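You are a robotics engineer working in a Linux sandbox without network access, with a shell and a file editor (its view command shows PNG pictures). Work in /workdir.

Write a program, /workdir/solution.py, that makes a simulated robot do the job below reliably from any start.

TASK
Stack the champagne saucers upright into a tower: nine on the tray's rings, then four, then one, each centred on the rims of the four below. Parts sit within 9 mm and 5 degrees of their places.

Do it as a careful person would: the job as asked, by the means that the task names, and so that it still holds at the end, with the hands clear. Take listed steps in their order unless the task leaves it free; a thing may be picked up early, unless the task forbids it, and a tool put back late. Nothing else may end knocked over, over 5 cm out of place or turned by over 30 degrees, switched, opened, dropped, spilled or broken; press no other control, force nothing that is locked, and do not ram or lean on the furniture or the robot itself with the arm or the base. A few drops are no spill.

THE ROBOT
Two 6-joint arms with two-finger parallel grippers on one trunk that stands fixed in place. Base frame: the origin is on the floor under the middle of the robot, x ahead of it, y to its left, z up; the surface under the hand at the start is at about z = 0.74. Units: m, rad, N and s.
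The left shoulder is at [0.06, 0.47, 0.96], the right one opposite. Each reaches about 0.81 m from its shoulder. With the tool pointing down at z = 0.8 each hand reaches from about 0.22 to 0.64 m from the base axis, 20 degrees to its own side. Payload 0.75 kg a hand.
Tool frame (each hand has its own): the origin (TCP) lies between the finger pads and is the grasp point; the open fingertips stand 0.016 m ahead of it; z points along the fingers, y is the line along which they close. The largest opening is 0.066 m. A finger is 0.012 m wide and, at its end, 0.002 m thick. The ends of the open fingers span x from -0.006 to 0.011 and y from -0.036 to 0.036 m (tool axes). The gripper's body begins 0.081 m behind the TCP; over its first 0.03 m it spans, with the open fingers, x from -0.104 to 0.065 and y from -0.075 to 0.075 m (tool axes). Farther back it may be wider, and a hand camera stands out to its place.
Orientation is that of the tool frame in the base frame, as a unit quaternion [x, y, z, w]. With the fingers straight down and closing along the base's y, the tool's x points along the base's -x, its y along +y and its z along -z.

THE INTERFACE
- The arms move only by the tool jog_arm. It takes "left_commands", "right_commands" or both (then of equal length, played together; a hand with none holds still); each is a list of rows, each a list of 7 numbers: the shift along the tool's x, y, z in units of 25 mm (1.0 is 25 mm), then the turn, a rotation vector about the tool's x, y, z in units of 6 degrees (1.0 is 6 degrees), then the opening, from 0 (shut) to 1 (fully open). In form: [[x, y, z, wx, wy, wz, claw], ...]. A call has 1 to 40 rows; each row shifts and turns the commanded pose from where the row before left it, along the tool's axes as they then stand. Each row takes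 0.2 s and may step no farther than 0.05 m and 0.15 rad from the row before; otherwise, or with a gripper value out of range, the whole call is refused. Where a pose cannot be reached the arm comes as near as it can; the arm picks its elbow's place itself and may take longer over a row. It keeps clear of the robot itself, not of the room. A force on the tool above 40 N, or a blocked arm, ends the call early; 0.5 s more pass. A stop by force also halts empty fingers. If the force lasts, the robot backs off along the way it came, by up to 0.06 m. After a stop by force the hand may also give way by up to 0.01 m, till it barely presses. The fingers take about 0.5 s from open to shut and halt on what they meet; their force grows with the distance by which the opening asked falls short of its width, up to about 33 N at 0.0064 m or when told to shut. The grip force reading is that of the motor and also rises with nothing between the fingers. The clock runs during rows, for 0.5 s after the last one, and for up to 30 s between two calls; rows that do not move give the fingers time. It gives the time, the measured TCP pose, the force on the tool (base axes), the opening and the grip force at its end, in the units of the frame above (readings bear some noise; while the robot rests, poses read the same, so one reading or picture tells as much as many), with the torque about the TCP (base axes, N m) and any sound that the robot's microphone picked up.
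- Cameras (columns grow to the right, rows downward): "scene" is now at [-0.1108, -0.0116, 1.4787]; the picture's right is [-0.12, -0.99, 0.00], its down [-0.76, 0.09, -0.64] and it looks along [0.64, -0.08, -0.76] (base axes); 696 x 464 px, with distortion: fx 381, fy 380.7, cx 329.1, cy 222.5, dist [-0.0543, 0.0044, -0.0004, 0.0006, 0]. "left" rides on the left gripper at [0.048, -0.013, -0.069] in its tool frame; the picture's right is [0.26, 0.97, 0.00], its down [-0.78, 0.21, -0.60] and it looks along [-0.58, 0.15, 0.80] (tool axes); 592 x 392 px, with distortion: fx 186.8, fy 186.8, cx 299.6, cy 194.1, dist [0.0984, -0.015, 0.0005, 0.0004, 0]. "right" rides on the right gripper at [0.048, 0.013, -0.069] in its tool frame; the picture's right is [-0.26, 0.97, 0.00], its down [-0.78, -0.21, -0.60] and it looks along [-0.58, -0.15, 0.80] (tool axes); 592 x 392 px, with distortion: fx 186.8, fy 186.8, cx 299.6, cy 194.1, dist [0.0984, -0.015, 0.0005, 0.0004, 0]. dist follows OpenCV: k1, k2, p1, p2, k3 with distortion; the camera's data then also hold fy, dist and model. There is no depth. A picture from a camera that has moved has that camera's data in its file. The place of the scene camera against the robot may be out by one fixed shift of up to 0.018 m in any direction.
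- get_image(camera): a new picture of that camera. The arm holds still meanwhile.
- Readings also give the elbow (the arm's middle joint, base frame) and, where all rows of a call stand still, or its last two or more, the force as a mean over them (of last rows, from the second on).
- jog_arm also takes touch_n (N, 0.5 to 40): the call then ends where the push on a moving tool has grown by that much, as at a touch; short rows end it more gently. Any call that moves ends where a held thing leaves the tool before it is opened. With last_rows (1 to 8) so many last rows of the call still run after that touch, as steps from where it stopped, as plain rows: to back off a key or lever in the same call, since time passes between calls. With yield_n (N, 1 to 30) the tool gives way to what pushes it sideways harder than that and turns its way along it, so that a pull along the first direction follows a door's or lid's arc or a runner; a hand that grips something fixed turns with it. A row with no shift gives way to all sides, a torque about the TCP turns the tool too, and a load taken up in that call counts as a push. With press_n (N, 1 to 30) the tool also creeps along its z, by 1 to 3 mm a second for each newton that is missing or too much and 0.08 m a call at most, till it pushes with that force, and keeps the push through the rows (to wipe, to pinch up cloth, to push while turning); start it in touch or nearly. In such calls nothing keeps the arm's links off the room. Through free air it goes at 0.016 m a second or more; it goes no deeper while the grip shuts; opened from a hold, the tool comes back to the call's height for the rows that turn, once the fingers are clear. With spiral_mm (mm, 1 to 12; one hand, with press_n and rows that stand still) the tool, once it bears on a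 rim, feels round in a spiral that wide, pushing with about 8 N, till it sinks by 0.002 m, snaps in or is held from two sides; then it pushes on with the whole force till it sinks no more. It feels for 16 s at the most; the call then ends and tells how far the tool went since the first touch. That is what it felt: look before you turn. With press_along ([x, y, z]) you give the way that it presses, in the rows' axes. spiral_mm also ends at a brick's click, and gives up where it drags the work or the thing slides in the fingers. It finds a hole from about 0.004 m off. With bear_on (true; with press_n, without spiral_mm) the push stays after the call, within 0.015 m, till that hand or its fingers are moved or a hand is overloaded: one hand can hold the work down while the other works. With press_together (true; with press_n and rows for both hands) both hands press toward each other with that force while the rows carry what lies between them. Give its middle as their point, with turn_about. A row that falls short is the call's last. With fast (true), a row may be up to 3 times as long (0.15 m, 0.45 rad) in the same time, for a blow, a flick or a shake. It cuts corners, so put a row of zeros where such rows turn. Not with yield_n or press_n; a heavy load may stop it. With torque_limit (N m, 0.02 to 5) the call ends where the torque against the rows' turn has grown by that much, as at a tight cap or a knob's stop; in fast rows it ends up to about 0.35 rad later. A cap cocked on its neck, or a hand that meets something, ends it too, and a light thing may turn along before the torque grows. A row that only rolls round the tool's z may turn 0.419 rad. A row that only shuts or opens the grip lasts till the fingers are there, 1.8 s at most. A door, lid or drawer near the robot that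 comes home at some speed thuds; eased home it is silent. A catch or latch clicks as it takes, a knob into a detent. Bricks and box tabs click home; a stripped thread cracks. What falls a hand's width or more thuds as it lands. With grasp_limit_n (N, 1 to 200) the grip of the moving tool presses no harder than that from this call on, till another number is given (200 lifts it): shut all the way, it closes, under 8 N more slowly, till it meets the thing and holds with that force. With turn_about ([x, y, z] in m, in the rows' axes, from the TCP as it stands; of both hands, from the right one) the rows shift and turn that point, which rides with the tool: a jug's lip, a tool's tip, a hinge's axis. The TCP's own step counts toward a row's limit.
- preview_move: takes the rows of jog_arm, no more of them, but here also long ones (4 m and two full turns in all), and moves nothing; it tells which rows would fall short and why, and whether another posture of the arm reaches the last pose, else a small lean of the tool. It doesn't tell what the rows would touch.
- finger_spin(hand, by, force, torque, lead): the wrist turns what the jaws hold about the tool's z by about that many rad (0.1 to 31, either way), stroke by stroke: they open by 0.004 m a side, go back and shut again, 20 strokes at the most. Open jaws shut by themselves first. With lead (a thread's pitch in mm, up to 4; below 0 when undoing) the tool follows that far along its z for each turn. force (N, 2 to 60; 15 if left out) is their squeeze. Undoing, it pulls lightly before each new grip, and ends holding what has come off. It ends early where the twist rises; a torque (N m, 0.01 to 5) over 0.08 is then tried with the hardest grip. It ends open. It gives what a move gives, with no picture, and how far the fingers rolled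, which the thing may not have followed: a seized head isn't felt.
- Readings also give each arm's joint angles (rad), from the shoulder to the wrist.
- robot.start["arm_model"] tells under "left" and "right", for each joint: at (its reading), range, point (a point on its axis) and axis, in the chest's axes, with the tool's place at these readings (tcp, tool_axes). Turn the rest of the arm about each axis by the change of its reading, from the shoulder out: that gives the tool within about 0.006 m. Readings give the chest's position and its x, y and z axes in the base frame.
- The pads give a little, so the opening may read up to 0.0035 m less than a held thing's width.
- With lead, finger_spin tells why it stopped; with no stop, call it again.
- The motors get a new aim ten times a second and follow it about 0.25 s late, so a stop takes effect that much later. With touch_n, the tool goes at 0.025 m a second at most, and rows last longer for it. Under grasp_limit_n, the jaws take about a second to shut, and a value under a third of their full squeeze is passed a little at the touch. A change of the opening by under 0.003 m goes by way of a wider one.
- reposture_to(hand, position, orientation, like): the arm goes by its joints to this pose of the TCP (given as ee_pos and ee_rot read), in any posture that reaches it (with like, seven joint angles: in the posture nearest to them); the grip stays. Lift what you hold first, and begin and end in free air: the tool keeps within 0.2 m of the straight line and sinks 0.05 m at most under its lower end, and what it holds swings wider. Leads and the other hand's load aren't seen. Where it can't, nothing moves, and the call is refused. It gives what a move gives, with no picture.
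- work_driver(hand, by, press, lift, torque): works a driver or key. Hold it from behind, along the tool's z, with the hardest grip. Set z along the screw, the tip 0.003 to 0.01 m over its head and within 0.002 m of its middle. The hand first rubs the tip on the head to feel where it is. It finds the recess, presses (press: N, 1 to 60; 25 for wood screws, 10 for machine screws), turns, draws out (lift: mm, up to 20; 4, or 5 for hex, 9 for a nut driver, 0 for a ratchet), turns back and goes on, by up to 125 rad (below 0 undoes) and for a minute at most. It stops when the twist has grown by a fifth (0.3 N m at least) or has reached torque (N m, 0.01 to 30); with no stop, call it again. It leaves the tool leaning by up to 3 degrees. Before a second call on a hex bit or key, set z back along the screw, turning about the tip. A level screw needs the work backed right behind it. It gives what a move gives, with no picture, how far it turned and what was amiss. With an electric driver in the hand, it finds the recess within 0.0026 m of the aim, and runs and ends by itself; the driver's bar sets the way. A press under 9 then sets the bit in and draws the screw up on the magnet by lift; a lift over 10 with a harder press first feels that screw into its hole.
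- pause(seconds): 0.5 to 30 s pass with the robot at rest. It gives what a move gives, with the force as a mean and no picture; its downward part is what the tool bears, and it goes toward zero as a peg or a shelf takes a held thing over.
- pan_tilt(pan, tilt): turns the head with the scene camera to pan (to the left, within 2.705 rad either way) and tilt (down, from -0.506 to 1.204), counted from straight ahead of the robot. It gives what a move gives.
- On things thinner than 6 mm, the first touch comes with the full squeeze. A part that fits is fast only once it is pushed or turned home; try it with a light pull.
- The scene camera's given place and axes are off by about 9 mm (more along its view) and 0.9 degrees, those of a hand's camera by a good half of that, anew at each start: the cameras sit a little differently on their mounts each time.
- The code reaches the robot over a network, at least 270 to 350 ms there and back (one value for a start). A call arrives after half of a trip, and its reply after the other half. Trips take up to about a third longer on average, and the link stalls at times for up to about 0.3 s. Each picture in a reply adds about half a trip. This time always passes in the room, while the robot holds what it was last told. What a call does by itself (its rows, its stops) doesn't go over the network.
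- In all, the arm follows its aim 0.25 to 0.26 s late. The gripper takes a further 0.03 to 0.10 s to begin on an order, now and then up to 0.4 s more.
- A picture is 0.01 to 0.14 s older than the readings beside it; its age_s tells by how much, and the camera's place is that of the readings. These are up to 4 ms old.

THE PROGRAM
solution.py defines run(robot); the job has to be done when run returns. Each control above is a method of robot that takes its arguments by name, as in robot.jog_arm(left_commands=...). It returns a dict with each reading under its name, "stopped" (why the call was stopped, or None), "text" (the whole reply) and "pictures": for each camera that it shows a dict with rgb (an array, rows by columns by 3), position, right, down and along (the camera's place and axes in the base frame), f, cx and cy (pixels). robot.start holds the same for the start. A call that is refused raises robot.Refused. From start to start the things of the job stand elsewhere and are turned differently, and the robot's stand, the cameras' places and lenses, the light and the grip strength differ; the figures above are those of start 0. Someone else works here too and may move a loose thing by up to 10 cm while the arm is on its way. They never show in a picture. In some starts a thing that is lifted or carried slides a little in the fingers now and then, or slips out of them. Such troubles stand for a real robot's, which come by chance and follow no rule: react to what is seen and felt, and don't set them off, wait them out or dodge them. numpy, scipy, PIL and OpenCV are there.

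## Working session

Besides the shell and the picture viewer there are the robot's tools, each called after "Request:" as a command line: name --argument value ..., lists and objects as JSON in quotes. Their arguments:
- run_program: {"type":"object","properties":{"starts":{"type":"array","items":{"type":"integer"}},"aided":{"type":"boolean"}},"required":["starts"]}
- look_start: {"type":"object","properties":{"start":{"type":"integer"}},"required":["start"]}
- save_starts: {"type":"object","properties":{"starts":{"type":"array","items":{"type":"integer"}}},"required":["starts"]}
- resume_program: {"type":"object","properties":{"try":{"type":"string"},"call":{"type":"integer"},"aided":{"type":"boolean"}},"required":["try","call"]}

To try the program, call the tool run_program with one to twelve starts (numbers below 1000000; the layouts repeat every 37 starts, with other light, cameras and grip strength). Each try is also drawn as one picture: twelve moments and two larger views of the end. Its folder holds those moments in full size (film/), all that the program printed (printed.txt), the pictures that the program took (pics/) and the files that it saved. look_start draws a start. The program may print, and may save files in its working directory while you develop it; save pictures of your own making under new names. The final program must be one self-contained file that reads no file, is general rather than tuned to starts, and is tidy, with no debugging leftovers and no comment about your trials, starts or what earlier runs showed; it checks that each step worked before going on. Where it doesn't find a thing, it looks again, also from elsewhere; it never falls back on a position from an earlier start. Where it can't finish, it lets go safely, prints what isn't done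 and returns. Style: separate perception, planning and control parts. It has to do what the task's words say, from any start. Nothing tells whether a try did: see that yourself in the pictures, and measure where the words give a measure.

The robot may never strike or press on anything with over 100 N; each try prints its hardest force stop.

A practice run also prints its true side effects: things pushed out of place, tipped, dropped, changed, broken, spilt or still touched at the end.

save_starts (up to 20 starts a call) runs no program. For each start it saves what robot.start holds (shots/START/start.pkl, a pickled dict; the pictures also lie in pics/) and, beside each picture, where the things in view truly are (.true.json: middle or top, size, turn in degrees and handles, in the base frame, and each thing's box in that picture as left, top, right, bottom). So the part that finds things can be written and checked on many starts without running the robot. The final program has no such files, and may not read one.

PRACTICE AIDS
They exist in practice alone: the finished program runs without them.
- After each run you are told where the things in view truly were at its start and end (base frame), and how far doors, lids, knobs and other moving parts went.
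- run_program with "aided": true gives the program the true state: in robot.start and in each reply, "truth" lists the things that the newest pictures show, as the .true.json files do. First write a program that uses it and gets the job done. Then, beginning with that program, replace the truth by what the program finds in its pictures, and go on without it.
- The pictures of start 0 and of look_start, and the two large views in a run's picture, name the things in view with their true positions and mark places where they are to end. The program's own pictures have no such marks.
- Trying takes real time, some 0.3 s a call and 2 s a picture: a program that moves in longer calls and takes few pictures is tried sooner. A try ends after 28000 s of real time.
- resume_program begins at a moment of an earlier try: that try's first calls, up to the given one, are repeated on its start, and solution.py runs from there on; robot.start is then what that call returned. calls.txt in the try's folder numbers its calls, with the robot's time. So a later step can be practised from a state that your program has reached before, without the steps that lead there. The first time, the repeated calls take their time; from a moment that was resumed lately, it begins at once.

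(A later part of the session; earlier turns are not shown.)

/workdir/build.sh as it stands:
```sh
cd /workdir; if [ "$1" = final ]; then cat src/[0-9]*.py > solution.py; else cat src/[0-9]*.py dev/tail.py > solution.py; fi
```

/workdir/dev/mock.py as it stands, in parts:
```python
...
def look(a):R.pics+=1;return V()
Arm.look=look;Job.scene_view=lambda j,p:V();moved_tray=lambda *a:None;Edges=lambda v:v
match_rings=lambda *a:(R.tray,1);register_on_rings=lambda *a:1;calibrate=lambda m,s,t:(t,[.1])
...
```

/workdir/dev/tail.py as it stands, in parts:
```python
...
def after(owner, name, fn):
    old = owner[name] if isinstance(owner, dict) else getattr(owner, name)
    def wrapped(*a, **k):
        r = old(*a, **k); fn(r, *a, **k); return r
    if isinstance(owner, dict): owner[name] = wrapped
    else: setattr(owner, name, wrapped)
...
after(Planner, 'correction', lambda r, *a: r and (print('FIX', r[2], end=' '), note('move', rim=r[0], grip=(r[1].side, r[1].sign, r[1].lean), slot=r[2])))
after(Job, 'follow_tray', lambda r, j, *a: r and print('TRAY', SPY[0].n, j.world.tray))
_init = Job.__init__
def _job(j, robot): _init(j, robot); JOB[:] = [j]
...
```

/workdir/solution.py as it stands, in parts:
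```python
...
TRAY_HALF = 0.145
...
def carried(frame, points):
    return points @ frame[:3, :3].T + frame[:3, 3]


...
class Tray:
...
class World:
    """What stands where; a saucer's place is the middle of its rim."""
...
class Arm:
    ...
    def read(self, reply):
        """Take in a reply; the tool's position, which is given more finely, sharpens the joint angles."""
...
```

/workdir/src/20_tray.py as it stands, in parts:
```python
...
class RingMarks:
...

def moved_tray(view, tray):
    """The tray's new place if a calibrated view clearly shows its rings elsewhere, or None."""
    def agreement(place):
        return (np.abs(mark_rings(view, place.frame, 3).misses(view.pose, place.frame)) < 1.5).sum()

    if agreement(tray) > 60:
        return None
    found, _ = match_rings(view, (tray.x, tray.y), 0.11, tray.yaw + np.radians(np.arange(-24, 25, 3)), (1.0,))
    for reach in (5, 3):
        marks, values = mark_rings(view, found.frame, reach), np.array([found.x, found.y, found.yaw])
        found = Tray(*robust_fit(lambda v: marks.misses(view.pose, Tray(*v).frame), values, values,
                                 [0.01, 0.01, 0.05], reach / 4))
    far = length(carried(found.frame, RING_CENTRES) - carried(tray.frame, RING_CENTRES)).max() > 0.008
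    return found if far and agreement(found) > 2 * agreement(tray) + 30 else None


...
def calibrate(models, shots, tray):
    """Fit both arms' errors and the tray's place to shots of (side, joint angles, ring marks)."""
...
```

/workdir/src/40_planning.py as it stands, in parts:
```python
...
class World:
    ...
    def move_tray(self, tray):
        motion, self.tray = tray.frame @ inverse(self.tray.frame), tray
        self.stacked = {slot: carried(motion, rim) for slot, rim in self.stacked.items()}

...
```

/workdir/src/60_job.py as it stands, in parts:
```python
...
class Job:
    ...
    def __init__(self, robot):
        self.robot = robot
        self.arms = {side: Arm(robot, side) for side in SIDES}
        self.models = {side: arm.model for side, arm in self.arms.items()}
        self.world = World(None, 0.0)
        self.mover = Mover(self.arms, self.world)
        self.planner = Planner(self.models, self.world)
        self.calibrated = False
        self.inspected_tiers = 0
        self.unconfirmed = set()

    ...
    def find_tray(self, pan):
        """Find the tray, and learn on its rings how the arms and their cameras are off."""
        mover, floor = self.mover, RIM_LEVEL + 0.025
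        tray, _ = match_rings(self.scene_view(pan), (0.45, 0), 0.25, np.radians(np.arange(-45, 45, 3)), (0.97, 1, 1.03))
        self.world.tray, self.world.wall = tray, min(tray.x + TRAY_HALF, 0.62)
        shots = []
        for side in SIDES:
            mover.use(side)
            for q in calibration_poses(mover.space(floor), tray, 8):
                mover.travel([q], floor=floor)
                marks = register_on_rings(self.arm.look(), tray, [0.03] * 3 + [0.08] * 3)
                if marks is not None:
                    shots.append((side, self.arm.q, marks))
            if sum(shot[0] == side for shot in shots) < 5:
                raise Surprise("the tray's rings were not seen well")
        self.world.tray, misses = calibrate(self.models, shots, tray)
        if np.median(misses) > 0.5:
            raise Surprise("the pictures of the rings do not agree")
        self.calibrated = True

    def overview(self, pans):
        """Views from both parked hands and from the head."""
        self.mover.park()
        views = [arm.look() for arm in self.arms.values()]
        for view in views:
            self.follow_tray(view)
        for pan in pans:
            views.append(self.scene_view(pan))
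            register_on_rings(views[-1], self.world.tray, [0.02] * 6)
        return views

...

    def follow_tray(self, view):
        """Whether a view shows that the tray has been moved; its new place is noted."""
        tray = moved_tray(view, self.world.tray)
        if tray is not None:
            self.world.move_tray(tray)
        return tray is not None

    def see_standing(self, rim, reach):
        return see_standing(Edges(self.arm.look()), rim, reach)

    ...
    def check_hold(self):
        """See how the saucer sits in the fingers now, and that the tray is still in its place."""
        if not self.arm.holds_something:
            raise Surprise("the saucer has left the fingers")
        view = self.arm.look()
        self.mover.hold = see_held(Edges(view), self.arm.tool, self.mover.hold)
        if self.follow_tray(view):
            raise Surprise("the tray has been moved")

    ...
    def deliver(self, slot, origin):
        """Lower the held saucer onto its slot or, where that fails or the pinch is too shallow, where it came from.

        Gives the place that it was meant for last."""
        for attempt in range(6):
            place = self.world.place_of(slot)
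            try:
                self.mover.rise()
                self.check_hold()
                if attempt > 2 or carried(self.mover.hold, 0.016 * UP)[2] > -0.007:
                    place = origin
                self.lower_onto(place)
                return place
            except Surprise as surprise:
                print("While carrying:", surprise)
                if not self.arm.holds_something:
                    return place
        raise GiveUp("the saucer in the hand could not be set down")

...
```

```bash
cd /workdir; cat > dev/sub.py <<'E'
def sub(p,pairs):
    s=open(p).read()
    for a,b in pairs:
        if isinstance(a,tuple):
            i=s.index(a[0]);j=s.index(a[1],i) if a[1] else len(s);s=s[:i]+b+s[j:]
        else:
            assert a in s,a
            s=s.replace(a,b)
    open(p,'w').write(s)
E
python3 - <<'E'
exec(open('dev/sub.py').read())
sub('src/20_tray.py',[('''def moved_tray(view, tray):
    """The tray's new place if a calibrated view clearly shows its rings elsewhere, or None."""''','''def tray_has_moved(view, tray):
    """Whether a calibrated view clearly shows the rings elsewhere than they were."""'''),
("    if agreement(tray) > 60:\n        return None","    if agreement(tray) > 60:\n        return False"),
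("    return found if far and agreement(found) > 2 * agreement(tray) + 30 else None","    return far and agreement(found) > 2 * agreement(tray) + 30")])
sub('src/60_job.py',[(("    def follow_tray(","    def see_standing"),""),
("        for view in views:\n            self.follow_tray(view)\n",""),
("World(None, 0.0)","World(Tray(0, 0, 0), 0.0)"),
("        self.world.tray, self.world.wall = tray, min(tray.x + TRAY_HALF, 0.62)\n","        self.world.move_tray(tray)\n        self.world.wall = min(tray.x + TRAY_HALF, 0.62)\n"),
("        self.world.tray, misses = calibrate(self.models, shots, tray)\n","        tray, misses = calibrate(self.models, shots, tray)\n        self.world.move_tray(tray)\n"),
("        if self.follow_tray(view):\n","        if self.calibrated and tray_has_moved(view, self.world.tray):\n            self.calibrated = False\n"),
("if attempt > 2 or carried(","if attempt > 2 or not self.calibrated or carried("),
])
sub('dev/tail.py',[("after(Job, 'follow_tray', lambda r, j, *a: r and print('TRAY', SPY[0].n, j.world.tray))\n","")])
sub('dev/mock.py',[("moved_tray=","tray_has_moved=")])
E
export OMP_NUM_THREADS=1; D=1 python3 dev/mock.py 33; sh build.sh; python3 -c "
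import ast;ast.parse(open('solution.py').read())"
```

```text
Looking again: no free way was found
Looking again: no free way was found
Looking again: no free way was found
Looking again: no free way was found
Looking again: no free way was found
Looking again: no free way was found
Looking again: no free way was found
Looking again: no free way was found
Looking again: no free way was found
Looking again: no free way was found
Looking again: no free way was found
Looking again: no free way was found
Looking again: no free way was found
Looking again: no free way was found
Traceback (most recent call last):
  File "/workdir/dev/mock.py", line 55, in <module>
    J=Job(R);R.job=J;J.build();J.mover.park()
                     ~~~~~~~^^
  File "/workdir/src/60_job.py", line 302, in build
    raise GiveUp("too many steps went wrong")
GiveUp: too many steps went wrong

33 stacked 0 err 300.3 moved None calls 41 rows 221 pics 0 worst (np.float64(0.1799), 2, 'let_go') maxx 0.409 wall 0.468 3
```

Request:
run_program --starts '[10,11,16,17,20,21,24,29,31,33,34,36]' --aided true

```text
start 10: the program ran to its end; ended at 877 s after 395 calls; force stops 0; side effects: none; picture: runs/013_start10/film.png
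truly, at the start (base frame, m): tower tray middle [0.532, 0.024, 0.747], turned -92.0 degrees; champagne saucer middle [0.298, 0.064, 0.79], turned -98.0 degrees; champagne saucer middle [0.287, 0.193, 0.79], turned -99.0 degrees; champagne saucer middle [0.441, 0.256, 0.79], turned -95.0 degrees; champagne saucer middle [0.609, 0.234, 0.79], turned -95.0 degrees; champagne saucer middle [0.294, 0.33, 0.79], turned 41.0 degrees; champagne saucer middle [0.425, 0.377, 0.79], turned -1.0 degrees; champagne saucer middle [0.605, 0.351, 0.79], turned -88.0 degrees; champagne saucer middle [0.27, -0.223, 0.79], turned -85.0 degrees; champagne saucer middle [0.305, -0.113, 0.79], turned 13.0 degrees; champagne saucer middle [0.417, -0.207, 0.79], turned -7.0 degrees; champagne saucer middle [0.577, -0.21, 0.79], turned -72.0 degrees; champagne saucer middle [0.321, -0.341, 0.79], turned -110.0 degrees; champagne saucer middle [0.448, -0.342, 0.79], turned 4.0 degrees; champagne saucer middle [0.575, -0.336, 0.79], turned 112.0 degrees
truly, at the end (base frame, m): tower tray middle [0.532, 0.024, 0.747], turned -92.0 degrees; champagne saucer middle [0.489, 0.069, 0.895], turned -105.0 degrees; champagne saucer middle [0.447, 0.112, 0.795], turned -171.0 degrees; champagne saucer middle [0.535, 0.111, 0.795], turned -130.0 degrees; champagne saucer middle [0.616, 0.11, 0.795], turned -80.0 degrees; champagne saucer middle [0.617, 0.023, 0.795], turned -108.0 degrees; champagne saucer middle [0.531, 0.024, 0.995], turned 174.0 degrees; champagne saucer middle [0.533, 0.022, 0.795], turned -97.0 degrees; champagne saucer middle [0.616, -0.065, 0.795], turned 43.0 degrees; champagne saucer middle [0.576, 0.067, 0.895], turned 30.0 degrees; champagne saucer middle [0.529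, -0.063, 0.795], turned 32.0 degrees; champagne saucer middle [0.486, -0.018, 0.895], turned -62.0 degrees; champagne saucer middle [0.447, 0.026, 0.795], turned 11.0 degrees; champagne saucer middle [0.573, -0.019, 0.895], turned 169.0 degrees; champagne saucer middle [0.441, -0.061, 0.795], turned 125.0 degrees
truly, parts that move: light switch rocker turns from -7 (shut) to 7 (open) degrees: 7 at the start, 7 to 7 on the way, 7 at the end
survey 42 34 28 15
61:1 80:3 101:1 122:2 143:1 162:3 182:1 203:1 224:0 [2 1 2 5 2 2 2 2 7] FIX (0, 1.0, 1.0) 247:2 FIX (0, 0.0, -1.0) 268:1 288:2 309:1 328:6 FIX (1, -0.5, 0.5) 347:1 367:0 [0 1 1 1] 392:0 [1] The tower stands; the farthest saucer is seen 2 mm off its place.
real 1697 cpu 153 calls 395 sim 877

start 11: the program ran to its end; ended at 1505 s after 612 calls; force stops 0; side effects: none; picture: runs/013_start11/film.png
truly, at the start (base frame, m): tower tray middle [0.343, 0.019, 0.747], turned -94.0 degrees; champagne saucer middle [0.234, 0.253, 0.79], turned -90.0 degrees; champagne saucer middle [0.391, 0.271, 0.79], turned -87.0 degrees; champagne saucer middle [0.589, 0.043, 0.79], turned -60.0 degrees; champagne saucer middle [0.546, 0.231, 0.79], turned -89.0 degrees; champagne saucer middle [0.239, 0.37, 0.79], turned 29.0 degrees; champagne saucer middle [0.37, 0.377, 0.79], turned -94.0 degrees; champagne saucer middle [0.496, 0.352, 0.79], turned -96.0 degrees; champagne saucer middle [0.248, -0.219, 0.79], turned -96.0 degrees; champagne saucer middle [0.353, -0.204, 0.79], turned -90.0 degrees; champagne saucer middle [0.458, -0.214, 0.79], turned -97.0 degrees; champagne saucer middle [0.578, -0.088, 0.79], turned 126.0 degrees; champagne saucer middle [0.263, -0.351, 0.79], turned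 -87.0 degrees; champagne saucer middle [0.391, -0.334, 0.79], turned 38.0 degrees; champagne saucer middle [0.56, -0.31, 0.79], turned -180.0 degrees; light switch rocker middle [0.634, -0.3, 1.193], turned to 7.0 degrees (shut -7.0, open 7.0)
truly, at the end (base frame, m): tower tray middle [0.343, 0.019, 0.747], turned -94.0 degrees; champagne saucer middle [0.43, 0.013, 0.795], turned 172.0 degrees; champagne saucer middle [0.338, -0.068, 0.795], turned -159.0 degrees; champagne saucer middle [0.251, -0.063, 0.795], turned 2.0 degrees; champagne saucer middle [0.384, -0.027, 0.895], turned -117.0 degrees; champagne saucer middle [0.425, -0.074, 0.795], turned -116.0 degrees; champagne saucer middle [0.434, 0.1, 0.795], turned 145.0 degrees; champagne saucer middle [0.496, 0.352, 0.79], turned -96.0 degrees; champagne saucer middle [0.343, 0.018, 0.795], turned -1.0 degrees; champagne saucer middle [0.349, -0.202, 0.79], turned -91.0 degrees; champagne saucer middle [0.458, -0.214, 0.79], turned -97.0 degrees; champagne saucer middle [0.389, 0.058, 0.895], turned 146.0 degrees; champagne saucer middle [0.348, 0.105, 0.795], turned 48.0 degrees; champagne saucer middle [0.259, 0.026, 0.795], turned 44.0 degrees; champagne saucer middle [0.264, 0.111, 0.795], turned -175.0 degrees; light switch rocker middle [0.634, -0.3, 1.193], turned to 7.0 degrees (shut -7.0, open 7.0)
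truly, parts that move: light switch rocker turns from -7 (shut) to 7 (open) degrees: 7 at the start, 7 to 7 on the way, 7 at the end
survey 41 37 35 18
62:1 81:1 100:0 119:0 139:1 159:1 178:2 198:1 220:1 [2 4 0 3 1 5 1 2 1] FIX (0, 0.0, 1.0) 241:1 260:0 281:1 While carrying: the tray has been moved
302:134 Looking again: the saucer had to be put back
Looking again: the tray's rings were not seen well
Looking again: the tray's rings were not seen well
Looking again: the tray's rings were not seen well
Looking again: the tray's rings were not seen well
Looking again: the tray's rings were not seen well
Looking again: the tray's rings were not seen well
Looking again: the tray's rings were not seen well
Looking again: the tray's rings were not seen well
Looking again: the tray's rings were not seen well
Looking again: the tray's rings were not seen well
Looking again: the tray's rings were not seen well
Looking again: the tray's rings were not seen well
Looking again: the tray's rings were not seen well
Giving up: too many steps went wrong
Not done; slots (tier, row, column) still empty: (1, -0.5, -0.5) (1, -0.5, 0.5) (2, 0.0, 0.0)
real 2477 cpu 149 calls 612 sim 1505

start 16: the program ran to its end; ended at 740 s after 349 calls; force stops 0; side effects: none; picture: runs/013_start16/film.png
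truly, at the start (base frame, m): tower tray middle [0.396, -0.098, 0.747], turned 1.0 degrees; champagne saucer middle [0.287, 0.17, 0.79], turned 73.0 degrees; champagne saucer middle [0.456, 0.126, 0.79], turned -85.0 degrees; champagne saucer middle [0.593, 0.127, 0.79], turned 140.0 degrees; champagne saucer middle [0.607, -0.021, 0.79], turned 2.0 degrees; champagne saucer middle [0.273, 0.297, 0.79], turned 13.0 degrees; champagne saucer middle [0.432, 0.246, 0.79], turned 124.0 degrees; champagne saucer middle [0.6, 0.254, 0.79], turned 25.0 degrees; champagne saucer middle [0.27, -0.321, 0.79], turned -92.0 degrees; champagne saucer middle [0.41, -0.308, 0.79], turned -88.0 degrees; champagne saucer middle [0.524, -0.314, 0.79], turned -96.0 degrees; champagne saucer middle [0.635, -0.166, 0.79], turned -92.0 degrees; champagne saucer middle [0.323, -0.443, 0.79], turned -85.0 degrees; champagne saucer middle [0.461, -0.429, 0.79], turned -88.0 degrees; champagne saucer middle [0.61, -0.434, 0.79], turned -37.0 degrees
truly, at the end (base frame, m): tower tray middle [0.396, -0.098, 0.747], turned 1.0 degrees; champagne saucer middle [0.399, -0.1, 0.995], turned 44.0 degrees; champagne saucer middle [0.395, -0.098, 0.795], turned -132.0 degrees; champagne saucer middle [0.351, -0.056, 0.895], turned 111.0 degrees; champagne saucer middle [0.483, -0.012, 0.795], turned -25.0 degrees; champagne saucer middle [0.396, -0.012, 0.795], turned -123.0 degrees; champagne saucer middle [0.31, -0.101, 0.795], turned 55.0 degrees; champagne saucer middle [0.308, -0.012, 0.795], turned -4.0 degrees; champagne saucer middle [0.483, -0.099, 0.795], turned 4.0 degrees; champagne saucer middle [0.312, -0.185, 0.795], turned -55.0 degrees; champagne saucer middle [0.439, -0.054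, 0.895], turned -53.0 degrees; champagne saucer middle [0.487, -0.184, 0.795], turned -105.0 degrees; champagne saucer middle [0.4, -0.185, 0.795], turned 8.0 degrees; champagne saucer middle [0.352, -0.141, 0.895], turned -12.0 degrees; champagne saucer middle [0.438, -0.142, 0.895], turned -30.0 degrees
truly, parts that move: light switch rocker turns from -7 (shut) to 7 (open) degrees: 7 at the start, 7 to 7 on the way, 7 at the end
survey 40 30 30 14
59:1 78:3 98:0 117:4 138:1 158:1 177:2 197:1 217:1 [2 1 2 2 2 1 7 1 1] FIX (0, 1.0, -1.0) 242:4 261:2 281:2 300:2 322:1 [0 2 1 2] 345:3 [2] The tower stands; the farthest saucer is seen 4 mm off its place.
real 1384 cpu 134 calls 349 sim 740

start 17: the program ran to its end; ended at 747 s after 344 calls; force stops 0; side effects: none; picture: runs/013_start17/film.png
truly, at the start (base frame, m): tower tray middle [0.419, -0.104, 0.747], turned -90.0 degrees; champagne saucer middle [0.269, 0.152, 0.79], turned -92.0 degrees; champagne saucer middle [0.387, 0.126, 0.79], turned 33.0 degrees; champagne saucer middle [0.65, -0.086, 0.79], turned -93.0 degrees; champagne saucer middle [0.573, 0.138, 0.79], turned 169.0 degrees; champagne saucer middle [0.306, 0.294, 0.79], turned 123.0 degrees; champagne saucer middle [0.448, 0.259, 0.79], turned 12.0 degrees; champagne saucer middle [0.608, 0.265, 0.79], turned -142.0 degrees; champagne saucer middle [0.273, -0.316, 0.79], turned -85.0 degrees; champagne saucer middle [0.393, -0.312, 0.79], turned -93.0 degrees; champagne saucer middle [0.54, -0.336, 0.79], turned -92.0 degrees; champagne saucer middle [0.643, -0.347, 0.79], turned 83.0 degrees; champagne saucer middle [0.302, -0.444, 0.79], turned -40.0 degrees; champagne saucer middle [0.42, -0.436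, 0.79], turned -87.0 degrees; champagne saucer middle [0.588, -0.459, 0.79], turned 94.0 degrees; light switch rocker middle [0.684, -0.4, 1.193], turned to 7.0 degrees (shut -7.0, open 7.0)
truly, at the end (base frame, m): tower tray middle [0.419, -0.104, 0.747], turned -90.0 degrees; champagne saucer middle [0.463, -0.148, 0.895], turned -153.0 degrees; champagne saucer middle [0.419, -0.105, 0.995], turned 11.0 degrees; champagne saucer middle [0.506, -0.018, 0.795], turned -125.0 degrees; champagne saucer middle [0.376, -0.061, 0.895], turned 143.0 degrees; champagne saucer middle [0.333, -0.016, 0.795], turned -22.0 degrees; champagne saucer middle [0.422, -0.019, 0.795], turned -46.0 degrees; champagne saucer middle [0.333, -0.103, 0.795], turned 177.0 degrees; champagne saucer middle [0.504, -0.103, 0.795], turned 20.0 degrees; champagne saucer middle [0.331, -0.191, 0.795], turned -59.0 degrees; champagne saucer middle [0.376, -0.147, 0.895], turned -20.0 degrees; champagne saucer middle [0.505, -0.191, 0.795], turned 161.0 degrees; champagne saucer middle [0.418, -0.103, 0.795], turned 70.0 degrees; champagne saucer middle [0.462, -0.063, 0.895], turned 42.0 degrees; champagne saucer middle [0.418, -0.19, 0.795], turned 104.0 degrees; light switch rocker middle [0.684, -0.4, 1.193], turned to 7.0 degrees (shut -7.0, open 7.0)
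truly, parts that move: light switch rocker turns from -7 (shut) to 7 (open) degrees: 7 at the start, 7 to 7 on the way, 7 at the end
survey 40 34 33 18
59:2 79:2 99:1 118:1 138:2 158:4 178:1 197:1 217:1 [2 3 2 2 2 4 3 4 5] FIX (0, 1.0, 1.0) 239:2 259:1 278:1 297:1 317:1 [3 2 3 4] 340:1 [3] The tower stands; the farthest saucer is seen 4 mm off its place.
real 1398 cpu 133 calls 344 sim 747

start 20: the program ran to its end; ended at 802 s after 383 calls; force stops 0; side effects: none; picture: runs/013_start20/film.png
truly, at the start (base frame, m): tower tray middle [0.418, -0.131, 0.747], turned -87.0 degrees; champagne saucer middle [0.268, 0.096, 0.79], turned -89.0 degrees; champagne saucer middle [0.393, 0.088, 0.79], turned -84.0 degrees; champagne saucer middle [0.537, 0.1, 0.79], turned -91.0 degrees; champagne saucer middle [0.658, 0.057, 0.79], turned 35.0 degrees; champagne saucer middle [0.309, 0.216, 0.79], turned 45.0 degrees; champagne saucer middle [0.434, 0.201, 0.79], turned -91.0 degrees; champagne saucer middle [0.565, 0.207, 0.79], turned 85.0 degrees; champagne saucer middle [0.333, -0.348, 0.79], turned -91.0 degrees; champagne saucer middle [0.451, -0.483, 0.79], turned -76.0 degrees; champagne saucer middle [0.64, -0.102, 0.79], turned 101.0 degrees; champagne saucer middle [0.646, -0.305, 0.79], turned -82.0 degrees; champagne saucer middle [0.315, -0.499, 0.79], turned 56.0 degrees; champagne saucer middle [0.54, -0.341, 0.79], turned 1.0 degrees; champagne saucer middle [0.606, -0.494, 0.79], turned -102.0 degrees
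truly, at the end (base frame, m): tower tray middle [0.418, -0.131, 0.747], turned -87.0 degrees; champagne saucer middle [0.416, -0.132, 0.995], turned -159.0 degrees; champagne saucer middle [0.462, -0.173, 0.895], turned -108.0 degrees; champagne saucer middle [0.373, -0.09, 0.895], turned -136.0 degrees; champagne saucer middle [0.419, -0.132, 0.795], turned 11.0 degrees; champagne saucer middle [0.326, -0.049, 0.795], turned -73.0 degrees; champagne saucer middle [0.333, -0.139, 0.795], turned -163.0 degrees; champagne saucer middle [0.413, -0.044, 0.795], turned 56.0 degrees; champagne saucer middle [0.421, -0.218, 0.795], turned -43.0 degrees; champagne saucer middle [0.375, -0.177, 0.895], turned -3.0 degrees; champagne saucer middle [0.501, -0.04, 0.795], turned 87.0 degrees; champagne saucer middle [0.459, -0.088, 0.895], turned -86.0 degrees; champagne saucer middle [0.507, -0.213, 0.795], turned 168.0 degrees; champagne saucer middle [0.503, -0.128, 0.795], turned 40.0 degrees; champagne saucer middle [0.336, -0.225, 0.795], turned -117.0 degrees
truly, parts that move: light switch rocker turns from -7 (shut) to 7 (open) degrees: 7 at the start, 7 to 7 on the way, 7 at the end
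survey 40 32 31 13
61:2 80:2 100:2 122:2 143:1 164:2 183:3 203:1 While carrying: the hand did not get where it was sent
236:4 [1 2 3 1 2 1 2 2 5] FIX (0, 1.0, 1.0) 260:3 279:1 298:3 317:2 339:0 [5 1 2 1] FIX (1, -0.5, -0.5) 361:1 380:1 [2] The tower stands; the farthest saucer is seen 3 mm off its place.
real 1581 cpu 145 calls 383 sim 802

start 21: the program ran to its end; ended at 855 s after 396 calls; force stops 0; side effects: none; picture: runs/013_start21/film.png
truly, at the start (base frame, m): tower tray middle [0.426, -0.123, 0.747], turned -90.0 degrees; champagne saucer middle [0.325, 0.117, 0.79], turned -99.0 degrees; champagne saucer middle [0.447, 0.08, 0.79], turned -90.0 degrees; champagne saucer middle [0.56, 0.081, 0.79], turned -95.0 degrees; champagne saucer middle [0.686, 0.091, 0.79], turned 153.0 degrees; champagne saucer middle [0.348, 0.24, 0.79], turned -98.0 degrees; champagne saucer middle [0.473, 0.205, 0.79], turned -25.0 degrees; champagne saucer middle [0.629, 0.225, 0.79], turned -70.0 degrees; champagne saucer middle [0.333, -0.367, 0.79], turned -73.0 degrees; champagne saucer middle [0.558, -0.339, 0.79], turned -69.0 degrees; champagne saucer middle [0.68, -0.117, 0.79], turned -21.0 degrees; champagne saucer middle [0.686, -0.363, 0.79], turned 77.0 degrees; champagne saucer middle [0.318, -0.48, 0.79], turned -90.0 degrees; champagne saucer middle [0.455, -0.488, 0.79], turned -93.0 degrees; champagne saucer middle [0.646, -0.483, 0.79], turned -30.0 degrees; light switch rocker middle [0.734, -0.45, 1.193], turned to 7.0 degrees (shut -7.0, open 7.0)
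truly, at the end (base frame, m): tower tray middle [0.426, -0.123, 0.747], turned -90.0 degrees; champagne saucer middle [0.47, -0.169, 0.895], turned -135.0 degrees; champagne saucer middle [0.426, -0.126, 0.995], turned -113.0 degrees; champagne saucer middle [0.43, -0.038, 0.795], turned -135.0 degrees; champagne saucer middle [0.426, -0.123, 0.795], turned 156.0 degrees; champagne saucer middle [0.341, -0.037, 0.795], turned 144.0 degrees; champagne saucer middle [0.339, -0.123, 0.795], turned -108.0 degrees; champagne saucer middle [0.384, -0.078, 0.895], turned -112.0 degrees; champagne saucer middle [0.429, -0.209, 0.795], turned -13.0 degrees; champagne saucer middle [0.383, -0.167, 0.895], turned -29.0 degrees; champagne saucer middle [0.513, -0.036, 0.795], turned -50.0 degrees; champagne saucer middle [0.513, -0.211, 0.795], turned 61.0 degrees; champagne saucer middle [0.514, -0.123, 0.795], turned 54.0 degrees; champagne saucer middle [0.339, -0.211, 0.795], turned -47.0 degrees; champagne saucer middle [0.469, -0.082, 0.895], turned -11.0 degrees
truly, parts that move: light switch rocker turns from -7 (shut) to 7 (open) degrees: 7 at the start, 7 to 7 on the way, 7 at the end
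survey 40 33 31 17
61:1 81:2 101:1 124:0 143:4 163:4 182:1 202:1 221:2 [2 5 5 2 2 4 1 2 3] FIX (0, -1.0, 1.0) 248:5 FIX (0, -1.0, 0.0) 267:2 FIX (0, -1.0, 1.0) 286:1 310:1 331:1 350:1 370:1 [3 2 4 4] 393:1 [1] The tower stands; the farthest saucer is seen 4 mm off its place.
real 1624 cpu 146 calls 396 sim 854

start 24: the program ran to its end; ended at 776 s after 375 calls; force stops 0; side effects: none; picture: runs/013_start24/film.png
truly, at the start (base frame, m): tower tray middle [0.473, 0.004, 0.747], turned -90.0 degrees; champagne saucer middle [0.332, 0.219, 0.79], turned -90.0 degrees; champagne saucer middle [0.461, 0.213, 0.79], turned -89.0 degrees; champagne saucer middle [0.571, 0.227, 0.79], turned -2.0 degrees; champagne saucer middle [0.688, 0.152, 0.79], turned 106.0 degrees; champagne saucer middle [0.346, 0.353, 0.79], turned -108.0 degrees; champagne saucer middle [0.47, 0.338, 0.79], turned -109.0 degrees; champagne saucer middle [0.65, 0.343, 0.79], turned -41.0 degrees; champagne saucer middle [0.347, -0.216, 0.79], turned -87.0 degrees; champagne saucer middle [0.451, -0.213, 0.79], turned -89.0 degrees; champagne saucer middle [0.561, -0.216, 0.79], turned -96.0 degrees; champagne saucer middle [0.692, -0.156, 0.79], turned -164.0 degrees; champagne saucer middle [0.331, -0.34, 0.79], turned -97.0 degrees; champagne saucer middle [0.48, -0.335, 0.79], turned -103.0 degrees; champagne saucer middle [0.664, -0.328, 0.79], turned 175.0 degrees
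truly, at the end (base frame, m): tower tray middle [0.473, 0.004, 0.747], turned -90.0 degrees; champagne saucer middle [0.559, 0.09, 0.795], turned -178.0 degrees; champagne saucer middle [0.385, -0.084, 0.795], turned -144.0 degrees; champagne saucer middle [0.515, 0.044, 0.895], turned -18.0 degrees; champagne saucer middle [0.471, 0.004, 0.995], turned 93.0 degrees; champagne saucer middle [0.472, 0.091, 0.795], turned 131.0 degrees; champagne saucer middle [0.472, 0.004, 0.795], turned -166.0 degrees; champagne saucer middle [0.429, 0.047, 0.895], turned -61.0 degrees; champagne saucer middle [0.56, -0.084, 0.795], turned -47.0 degrees; champagne saucer middle [0.386, 0.09, 0.795], turned -30.0 degrees; champagne saucer middle [0.517, -0.04, 0.895], turned -74.0 degrees; champagne saucer middle [0.561, 0.007, 0.795], turned -149.0 degrees; champagne saucer middle [0.473, -0.082, 0.795], turned 21.0 degrees; champagne saucer middle [0.386, 0.003, 0.795], turned -34.0 degrees; champagne saucer middle [0.429, -0.039, 0.895], turned -169.0 degrees
truly, parts that move: light switch rocker turns from -7 (shut) to 7 (open) degrees: 7 at the start, 7 to 7 on the way, 7 at the end
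survey 40 30 29 14
59:2 80:3 100:1 121:1 142:1 162:1 182:2 202:2 224:3 [3 0 6 3 1 4 6 3 1] FIX (0, 1.0, -1.0) 247:1 FIX (0, -1.0, 1.0) 266:1 288:2 309:3 328:1 349:0 [1 2 2 3] 372:1 [0] The tower stands; the farthest saucer is seen 4 mm off its place.
real 1433 cpu 137 calls 375 sim 776

start 29: the program ran to its end; ended at 763 s after 352 calls; force stops 0; side effects: none; picture: runs/013_start29/film.png
truly, at the start (base frame, m): tower tray middle [0.443, 0.004, 0.747], turned -88.0 degrees; champagne saucer middle [0.329, 0.234, 0.79], turned -97.0 degrees; champagne saucer middle [0.449, 0.219, 0.79], turned -83.0 degrees; champagne saucer middle [0.568, 0.219, 0.79], turned -98.0 degrees; champagne saucer middle [0.672, 0.185, 0.79], turned -91.0 degrees; champagne saucer middle [0.359, 0.338, 0.79], turned -93.0 degrees; champagne saucer middle [0.502, 0.338, 0.79], turned -63.0 degrees; champagne saucer middle [0.638, 0.35, 0.79], turned 164.0 degrees; champagne saucer middle [0.336, -0.215, 0.79], turned -96.0 degrees; champagne saucer middle [0.466, -0.212, 0.79], turned -97.0 degrees; champagne saucer middle [0.57, -0.245, 0.79], turned -85.0 degrees; champagne saucer middle [0.694, 0.05, 0.79], turned -134.0 degrees; champagne saucer middle [0.38, -0.337, 0.79], turned -99.0 degrees; champagne saucer middle [0.549, -0.366, 0.79], turned 148.0 degrees; champagne saucer middle [0.685, -0.268, 0.79], turned 113.0 degrees
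truly, at the end (base frame, m): tower tray middle [0.443, 0.004, 0.747], turned -88.0 degrees; champagne saucer middle [0.528, 0.092, 0.795], turned 175.0 degrees; champagne saucer middle [0.53, 0.006, 0.795], turned -136.0 degrees; champagne saucer middle [0.398, 0.046, 0.895], turned -141.0 degrees; champagne saucer middle [0.443, 0.005, 0.995], turned -112.0 degrees; champagne saucer middle [0.358, -0.084, 0.795], turned 129.0 degrees; champagne saucer middle [0.44, 0.088, 0.795], turned -118.0 degrees; champagne saucer middle [0.483, 0.048, 0.895], turned 120.0 degrees; champagne saucer middle [0.442, 0.003, 0.795], turned -2.0 degrees; champagne saucer middle [0.357, 0.09, 0.795], turned -48.0 degrees; champagne saucer middle [0.4, -0.04, 0.895], turned -54.0 degrees; champagne saucer middle [0.445, -0.082, 0.795], turned -106.0 degrees; champagne saucer middle [0.359, 0.004, 0.795], turned 31.0 degrees; champagne saucer middle [0.488, -0.039, 0.895], turned -164.0 degrees; champagne saucer middle [0.531, -0.081, 0.795], turned -173.0 degrees
truly, parts that move: light switch rocker turns from -7 (shut) to 7 (open) degrees: 7 at the start, 7 to 7 on the way, 7 at the end
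survey 41 30 29 13
61:2 80:2 99:1 119:1 138:1 159:2 178:3 198:4 217:4 [2 4 4 5 3 2 1 2 2] FIX (0, 0.0, -1.0) 245:1 264:1 286:1 307:0 327:0 [1 0 1 1] 349:1 [3] The tower stands; the farthest saucer is seen 4 mm off its place.
real 1426 cpu 131 calls 352 sim 762

start 31: the program ran to its end; ended at 718 s after 329 calls; force stops 0; side effects: none; picture: runs/013_start31/film.png
truly, at the start (base frame, m): tower tray middle [0.466, -0.054, 0.747], turned -90.0 degrees; champagne saucer middle [0.339, 0.187, 0.79], turned -106.0 degrees; champagne saucer middle [0.457, 0.19, 0.79], turned -83.0 degrees; champagne saucer middle [0.575, 0.211, 0.79], turned -81.0 degrees; champagne saucer middle [0.677, 0.078, 0.79], turned 174.0 degrees; champagne saucer middle [0.332, 0.313, 0.79], turned -97.0 degrees; champagne saucer middle [0.464, 0.311, 0.79], turned 173.0 degrees; champagne saucer middle [0.651, 0.327, 0.79], turned -4.0 degrees; champagne saucer middle [0.348, -0.263, 0.79], turned -89.0 degrees; champagne saucer middle [0.51, -0.271, 0.79], turned -69.0 degrees; champagne saucer middle [0.68, -0.07, 0.79], turned -97.0 degrees; champagne saucer middle [0.685, -0.204, 0.79], turned -140.0 degrees; champagne saucer middle [0.335, -0.377, 0.79], turned -176.0 degrees; champagne saucer middle [0.569, -0.399, 0.79], turned 177.0 degrees; champagne saucer middle [0.681, -0.364, 0.79], turned -79.0 degrees; light switch rocker middle [0.734, -0.35, 1.193], turned to 7.0 degrees (shut -7.0, open 7.0)
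truly, at the end (base frame, m): tower tray middle [0.466, -0.054, 0.747], turned -90.0 degrees; champagne saucer middle [0.381, -0.058, 0.795], turned -157.0 degrees; champagne saucer middle [0.467, -0.055, 0.795], turned -144.0 degrees; champagne saucer middle [0.509, -0.011, 0.895], turned -132.0 degrees; champagne saucer middle [0.381, -0.141, 0.795], turned -179.0 degrees; champagne saucer middle [0.465, 0.03, 0.795], turned 143.0 degrees; champagne saucer middle [0.382, 0.031, 0.795], turned 119.0 degrees; champagne saucer middle [0.421, -0.012, 0.895], turned -31.0 degrees; champagne saucer middle [0.553, -0.14, 0.795], turned 30.0 degrees; champagne saucer middle [0.421, -0.098, 0.895], turned -20.0 degrees; champagne saucer middle [0.552, 0.03, 0.795], turned -75.0 degrees; champagne saucer middle [0.508, -0.097, 0.895], turned -135.0 degrees; champagne saucer middle [0.552, -0.056, 0.795], turned -37.0 degrees; champagne saucer middle [0.465, -0.055, 0.995], turned -129.0 degrees; champagne saucer middle [0.465, -0.142, 0.795], turned -120.0 degrees
truly, parts that move: light switch rocker turns from -7 (shut) to 7 (open) degrees: 7 at the start, 7 to 7 on the way, 7 at the end
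survey 41 29 27 13
61:2 81:1 102:2 122:0 141:2 162:2 183:1 202:4 221:4 [1 1 2 2 1 2 4 3 2] 244:1 264:0 283:1 304:1 [3 2 2 1] 326:1 [2] The tower stands; the farthest saucer is seen 4 mm off its place.
real 1300 cpu 122 calls 329 sim 718

start 33: the program ran to its end; ended at 846 s after 369 calls; force stops 0; side effects: none; picture: runs/013_start33/film.png
truly, at the start (base frame, m): tower tray middle [0.323, -0.143, 0.747], turned -179.0 degrees; champagne saucer middle [0.238, 0.075, 0.79], turned -92.0 degrees; champagne saucer middle [0.348, 0.089, 0.79], turned -77.0 degrees; champagne saucer middle [0.473, 0.079, 0.79], turned 102.0 degrees; champagne saucer middle [0.598, -0.109, 0.79], turned 20.0 degrees; champagne saucer middle [0.237, 0.181, 0.79], turned -170.0 degrees; champagne saucer middle [0.376, 0.209, 0.79], turned -79.0 degrees; champagne saucer middle [0.507, 0.209, 0.79], turned -139.0 degrees; champagne saucer middle [0.245, -0.353, 0.79], turned -93.0 degrees; champagne saucer middle [0.348, -0.361, 0.79], turned -90.0 degrees; champagne saucer middle [0.472, -0.361, 0.79], turned 180.0 degrees; champagne saucer middle [0.587, -0.366, 0.79], turned -92.0 degrees; champagne saucer middle [0.23, -0.477, 0.79], turned -114.0 degrees; champagne saucer middle [0.361, -0.47, 0.79], turned -8.0 degrees; champagne saucer middle [0.521, -0.479, 0.79], turned 155.0 degrees; light switch rocker middle [0.634, -0.45, 1.193], turned to 7.0 degrees (shut -7.0, open 7.0)
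truly, at the end (base frame, m): tower tray middle [0.323, -0.143, 0.747], turned -179.0 degrees; champagne saucer middle [0.233, -0.059, 0.795], turned 128.0 degrees; champagne saucer middle [0.367, -0.099, 0.895], turned -98.0 degrees; champagne saucer middle [0.278, -0.101, 0.895], turned 77.0 degrees; champagne saucer middle [0.324, -0.145, 0.995], turned 34.0 degrees; champagne saucer middle [0.324, -0.056, 0.795], turned 63.0 degrees; champagne saucer middle [0.324, -0.142, 0.795], turned -162.0 degrees; champagne saucer middle [0.407, -0.055, 0.795], turned 179.0 degrees; champagne saucer middle [0.24, -0.233, 0.795], turned 146.0 degrees; champagne saucer middle [0.237, -0.147, 0.795], turned 40.0 degrees; champagne saucer middle [0.368, -0.187, 0.895], turned -112.0 degrees; champagne saucer middle [0.411, -0.14, 0.795], turned -139.0 degrees; champagne saucer middle [0.413, -0.228, 0.795], turned 34.0 degrees; champagne saucer middle [0.282, -0.189, 0.895], turned 170.0 degrees; champagne saucer middle [0.325, -0.23, 0.795], turned 171.0 degrees; light switch rocker middle [0.634, -0.45, 1.193], turned to 7.0 degrees (shut -7.0, open 7.0)
truly, parts that move: light switch rocker turns from -7 (shut) to 7 (open) degrees: 7 at the start, 7 to 7 on the way, 7 at the end
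survey 41 35 34 11
62:1 82:1 103:2 124:3 144:8 FIX (0, 0.0, 0.0) 165:1 185:2 204:2 223:1 243:0 [1 1 6 1 3 3 2 2 2] FIX (0, -1.0, 1.0) 265:3 284:1 303:1 324:0 344:1 [3 2 2 2] 366:1 [2] The tower stands; the farthest saucer is seen 3 mm off its place.
real 1576 cpu 150 calls 369 sim 846

start 34: the program ran to its end; ended at 701 s after 326 calls; force stops 0; side effects: none; picture: runs/013_start34/film.png
truly, at the start (base frame, m): tower tray middle [0.468, -0.124, 0.747], turned -91.0 degrees; champagne saucer middle [0.325, 0.094, 0.79], turned -75.0 degrees; champagne saucer middle [0.444, 0.085, 0.79], turned -85.0 degrees; champagne saucer middle [0.611, 0.094, 0.79], turned -71.0 degrees; champagne saucer middle [0.678, -0.093, 0.79], turned 3.0 degrees; champagne saucer middle [0.353, 0.216, 0.79], turned -54.0 degrees; champagne saucer middle [0.475, 0.209, 0.79], turned -77.0 degrees; champagne saucer middle [0.608, 0.211, 0.79], turned 89.0 degrees; champagne saucer middle [0.362, -0.349, 0.79], turned -98.0 degrees; champagne saucer middle [0.51, -0.351, 0.79], turned 9.0 degrees; champagne saucer middle [0.681, -0.202, 0.79], turned 168.0 degrees; champagne saucer middle [0.641, -0.353, 0.79], turned -10.0 degrees; champagne saucer middle [0.312, -0.5, 0.79], turned -178.0 degrees; champagne saucer middle [0.506, -0.473, 0.79], turned -2.0 degrees; champagne saucer middle [0.643, -0.474, 0.79], turned -39.0 degrees
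truly, at the end (base frame, m): tower tray middle [0.468, -0.124, 0.747], turned -91.0 degrees; champagne saucer middle [0.509, -0.168, 0.895], turned -109.0 degrees; champagne saucer middle [0.467, -0.125, 0.795], turned -141.0 degrees; champagne saucer middle [0.426, -0.08, 0.895], turned -106.0 degrees; champagne saucer middle [0.379, -0.211, 0.795], turned 172.0 degrees; champagne saucer middle [0.469, -0.038, 0.795], turned -164.0 degrees; champagne saucer middle [0.386, -0.038, 0.795], turned -129.0 degrees; champagne saucer middle [0.382, -0.123, 0.795], turned 38.0 degrees; champagne saucer middle [0.466, -0.21, 0.795], turned -25.0 degrees; champagne saucer middle [0.511, -0.082, 0.895], turned 59.0 degrees; champagne saucer middle [0.555, -0.039, 0.795], turned 166.0 degrees; champagne saucer middle [0.467, -0.123, 0.995], turned 3.0 degrees; champagne saucer middle [0.554, -0.126, 0.795], turned -38.0 degrees; champagne saucer middle [0.552, -0.212, 0.795], turned 101.0 degrees; champagne saucer middle [0.423, -0.167, 0.895], turned -24.0 degrees
truly, parts that move: light switch rocker turns from -7 (shut) to 7 (open) degrees: 7 at the start, 7 to 7 on the way, 7 at the end
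survey 40 30 29 14
59:0 79:1 101:0 120:3 139:0 159:2 179:1 198:4 218:1 [3 1 4 2 2 2 2 2 1] 242:1 261:1 280:0 301:1 [2 1 2 2] 323:1 [1] The tower stands; the farthest saucer is seen 4 mm off its place.
real 1268 cpu 123 calls 326 sim 701

start 36: the program ran to its end; ended at 877 s after 419 calls; force stops 0; side effects: none; picture: runs/013_start36/film.png
truly, at the start (base frame, m): tower tray middle [0.446, -0.031, 0.747], turned -87.0 degrees; champagne saucer middle [0.33, 0.188, 0.79], turned -96.0 degrees; champagne saucer middle [0.442, 0.188, 0.79], turned -94.0 degrees; champagne saucer middle [0.563, 0.183, 0.79], turned -97.0 degrees; champagne saucer middle [0.676, 0.155, 0.79], turned -74.0 degrees; champagne saucer middle [0.353, 0.304, 0.79], turned 18.0 degrees; champagne saucer middle [0.533, 0.307, 0.79], turned -92.0 degrees; champagne saucer middle [0.661, 0.299, 0.79], turned 88.0 degrees; champagne saucer middle [0.423, -0.254, 0.79], turned -66.0 degrees; champagne saucer middle [0.687, -0.157, 0.79], turned 162.0 degrees; champagne saucer middle [0.538, -0.255, 0.79], turned -92.0 degrees; champagne saucer middle [0.663, -0.008, 0.79], turned 13.0 degrees; champagne saucer middle [0.335, -0.373, 0.79], turned -101.0 degrees; champagne saucer middle [0.46, -0.389, 0.79], turned -90.0 degrees; champagne saucer middle [0.618, -0.378, 0.79], turned 125.0 degrees; light switch rocker middle [0.734, -0.35, 1.193], turned to 7.0 degrees (shut -7.0, open 7.0)
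truly, at the end (base frame, m): tower tray middle [0.446, -0.031, 0.747], turned -87.0 degrees; champagne saucer middle [0.361, -0.036, 0.795], turned 157.0 degrees; champagne saucer middle [0.44, 0.056, 0.795], turned -137.0 degrees; champagne saucer middle [0.401, 0.01, 0.895], turned -121.0 degrees; champagne saucer middle [0.363, -0.123, 0.795], turned -103.0 degrees; champagne saucer middle [0.359, 0.049, 0.795], turned -85.0 degrees; champagne saucer middle [0.447, -0.031, 0.795], turned -159.0 degrees; champagne saucer middle [0.486, 0.014, 0.895], turned 74.0 degrees; champagne saucer middle [0.45, -0.118, 0.795], turned -40.0 degrees; champagne saucer middle [0.532, -0.028, 0.795], turned 162.0 degrees; champagne saucer middle [0.491, -0.071, 0.895], turned -57.0 degrees; champagne saucer middle [0.526, 0.06, 0.795], turned -5.0 degrees; champagne saucer middle [0.538, -0.11, 0.795], turned 19.0 degrees; champagne saucer middle [0.404, -0.076, 0.895], turned -17.0 degrees; champagne saucer middle [0.444, -0.031, 0.995], turned 174.0 degrees
truly, parts that move: light switch rocker turns from -7 (shut) to 7 (open) degrees: 7 at the start, 7 to 7 on the way, 7 at the end
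survey 40 31 30 14
60:1 81:1 102:1 121:5 FIX (0, 0.0, -1.0) 140:1 Looking again: the saucer is no longer where it was
survey 149 33 30 16
168:4 187:2 206:4 227:1 247:1 [1 1 4 4 1 5 6 1 3] FIX (0, 1.0, -1.0) 270:4 FIX (0, 0.0, 1.0) 292:5 FIX (0, 0.0, 1.0) 313:2 333:0 353:1 372:1 392:2 [3 2 2 2] 415:1 [2] The tower stands; the farthest saucer is seen 4 mm off its place.
real 1724 cpu 158 calls 419 sim 877
```

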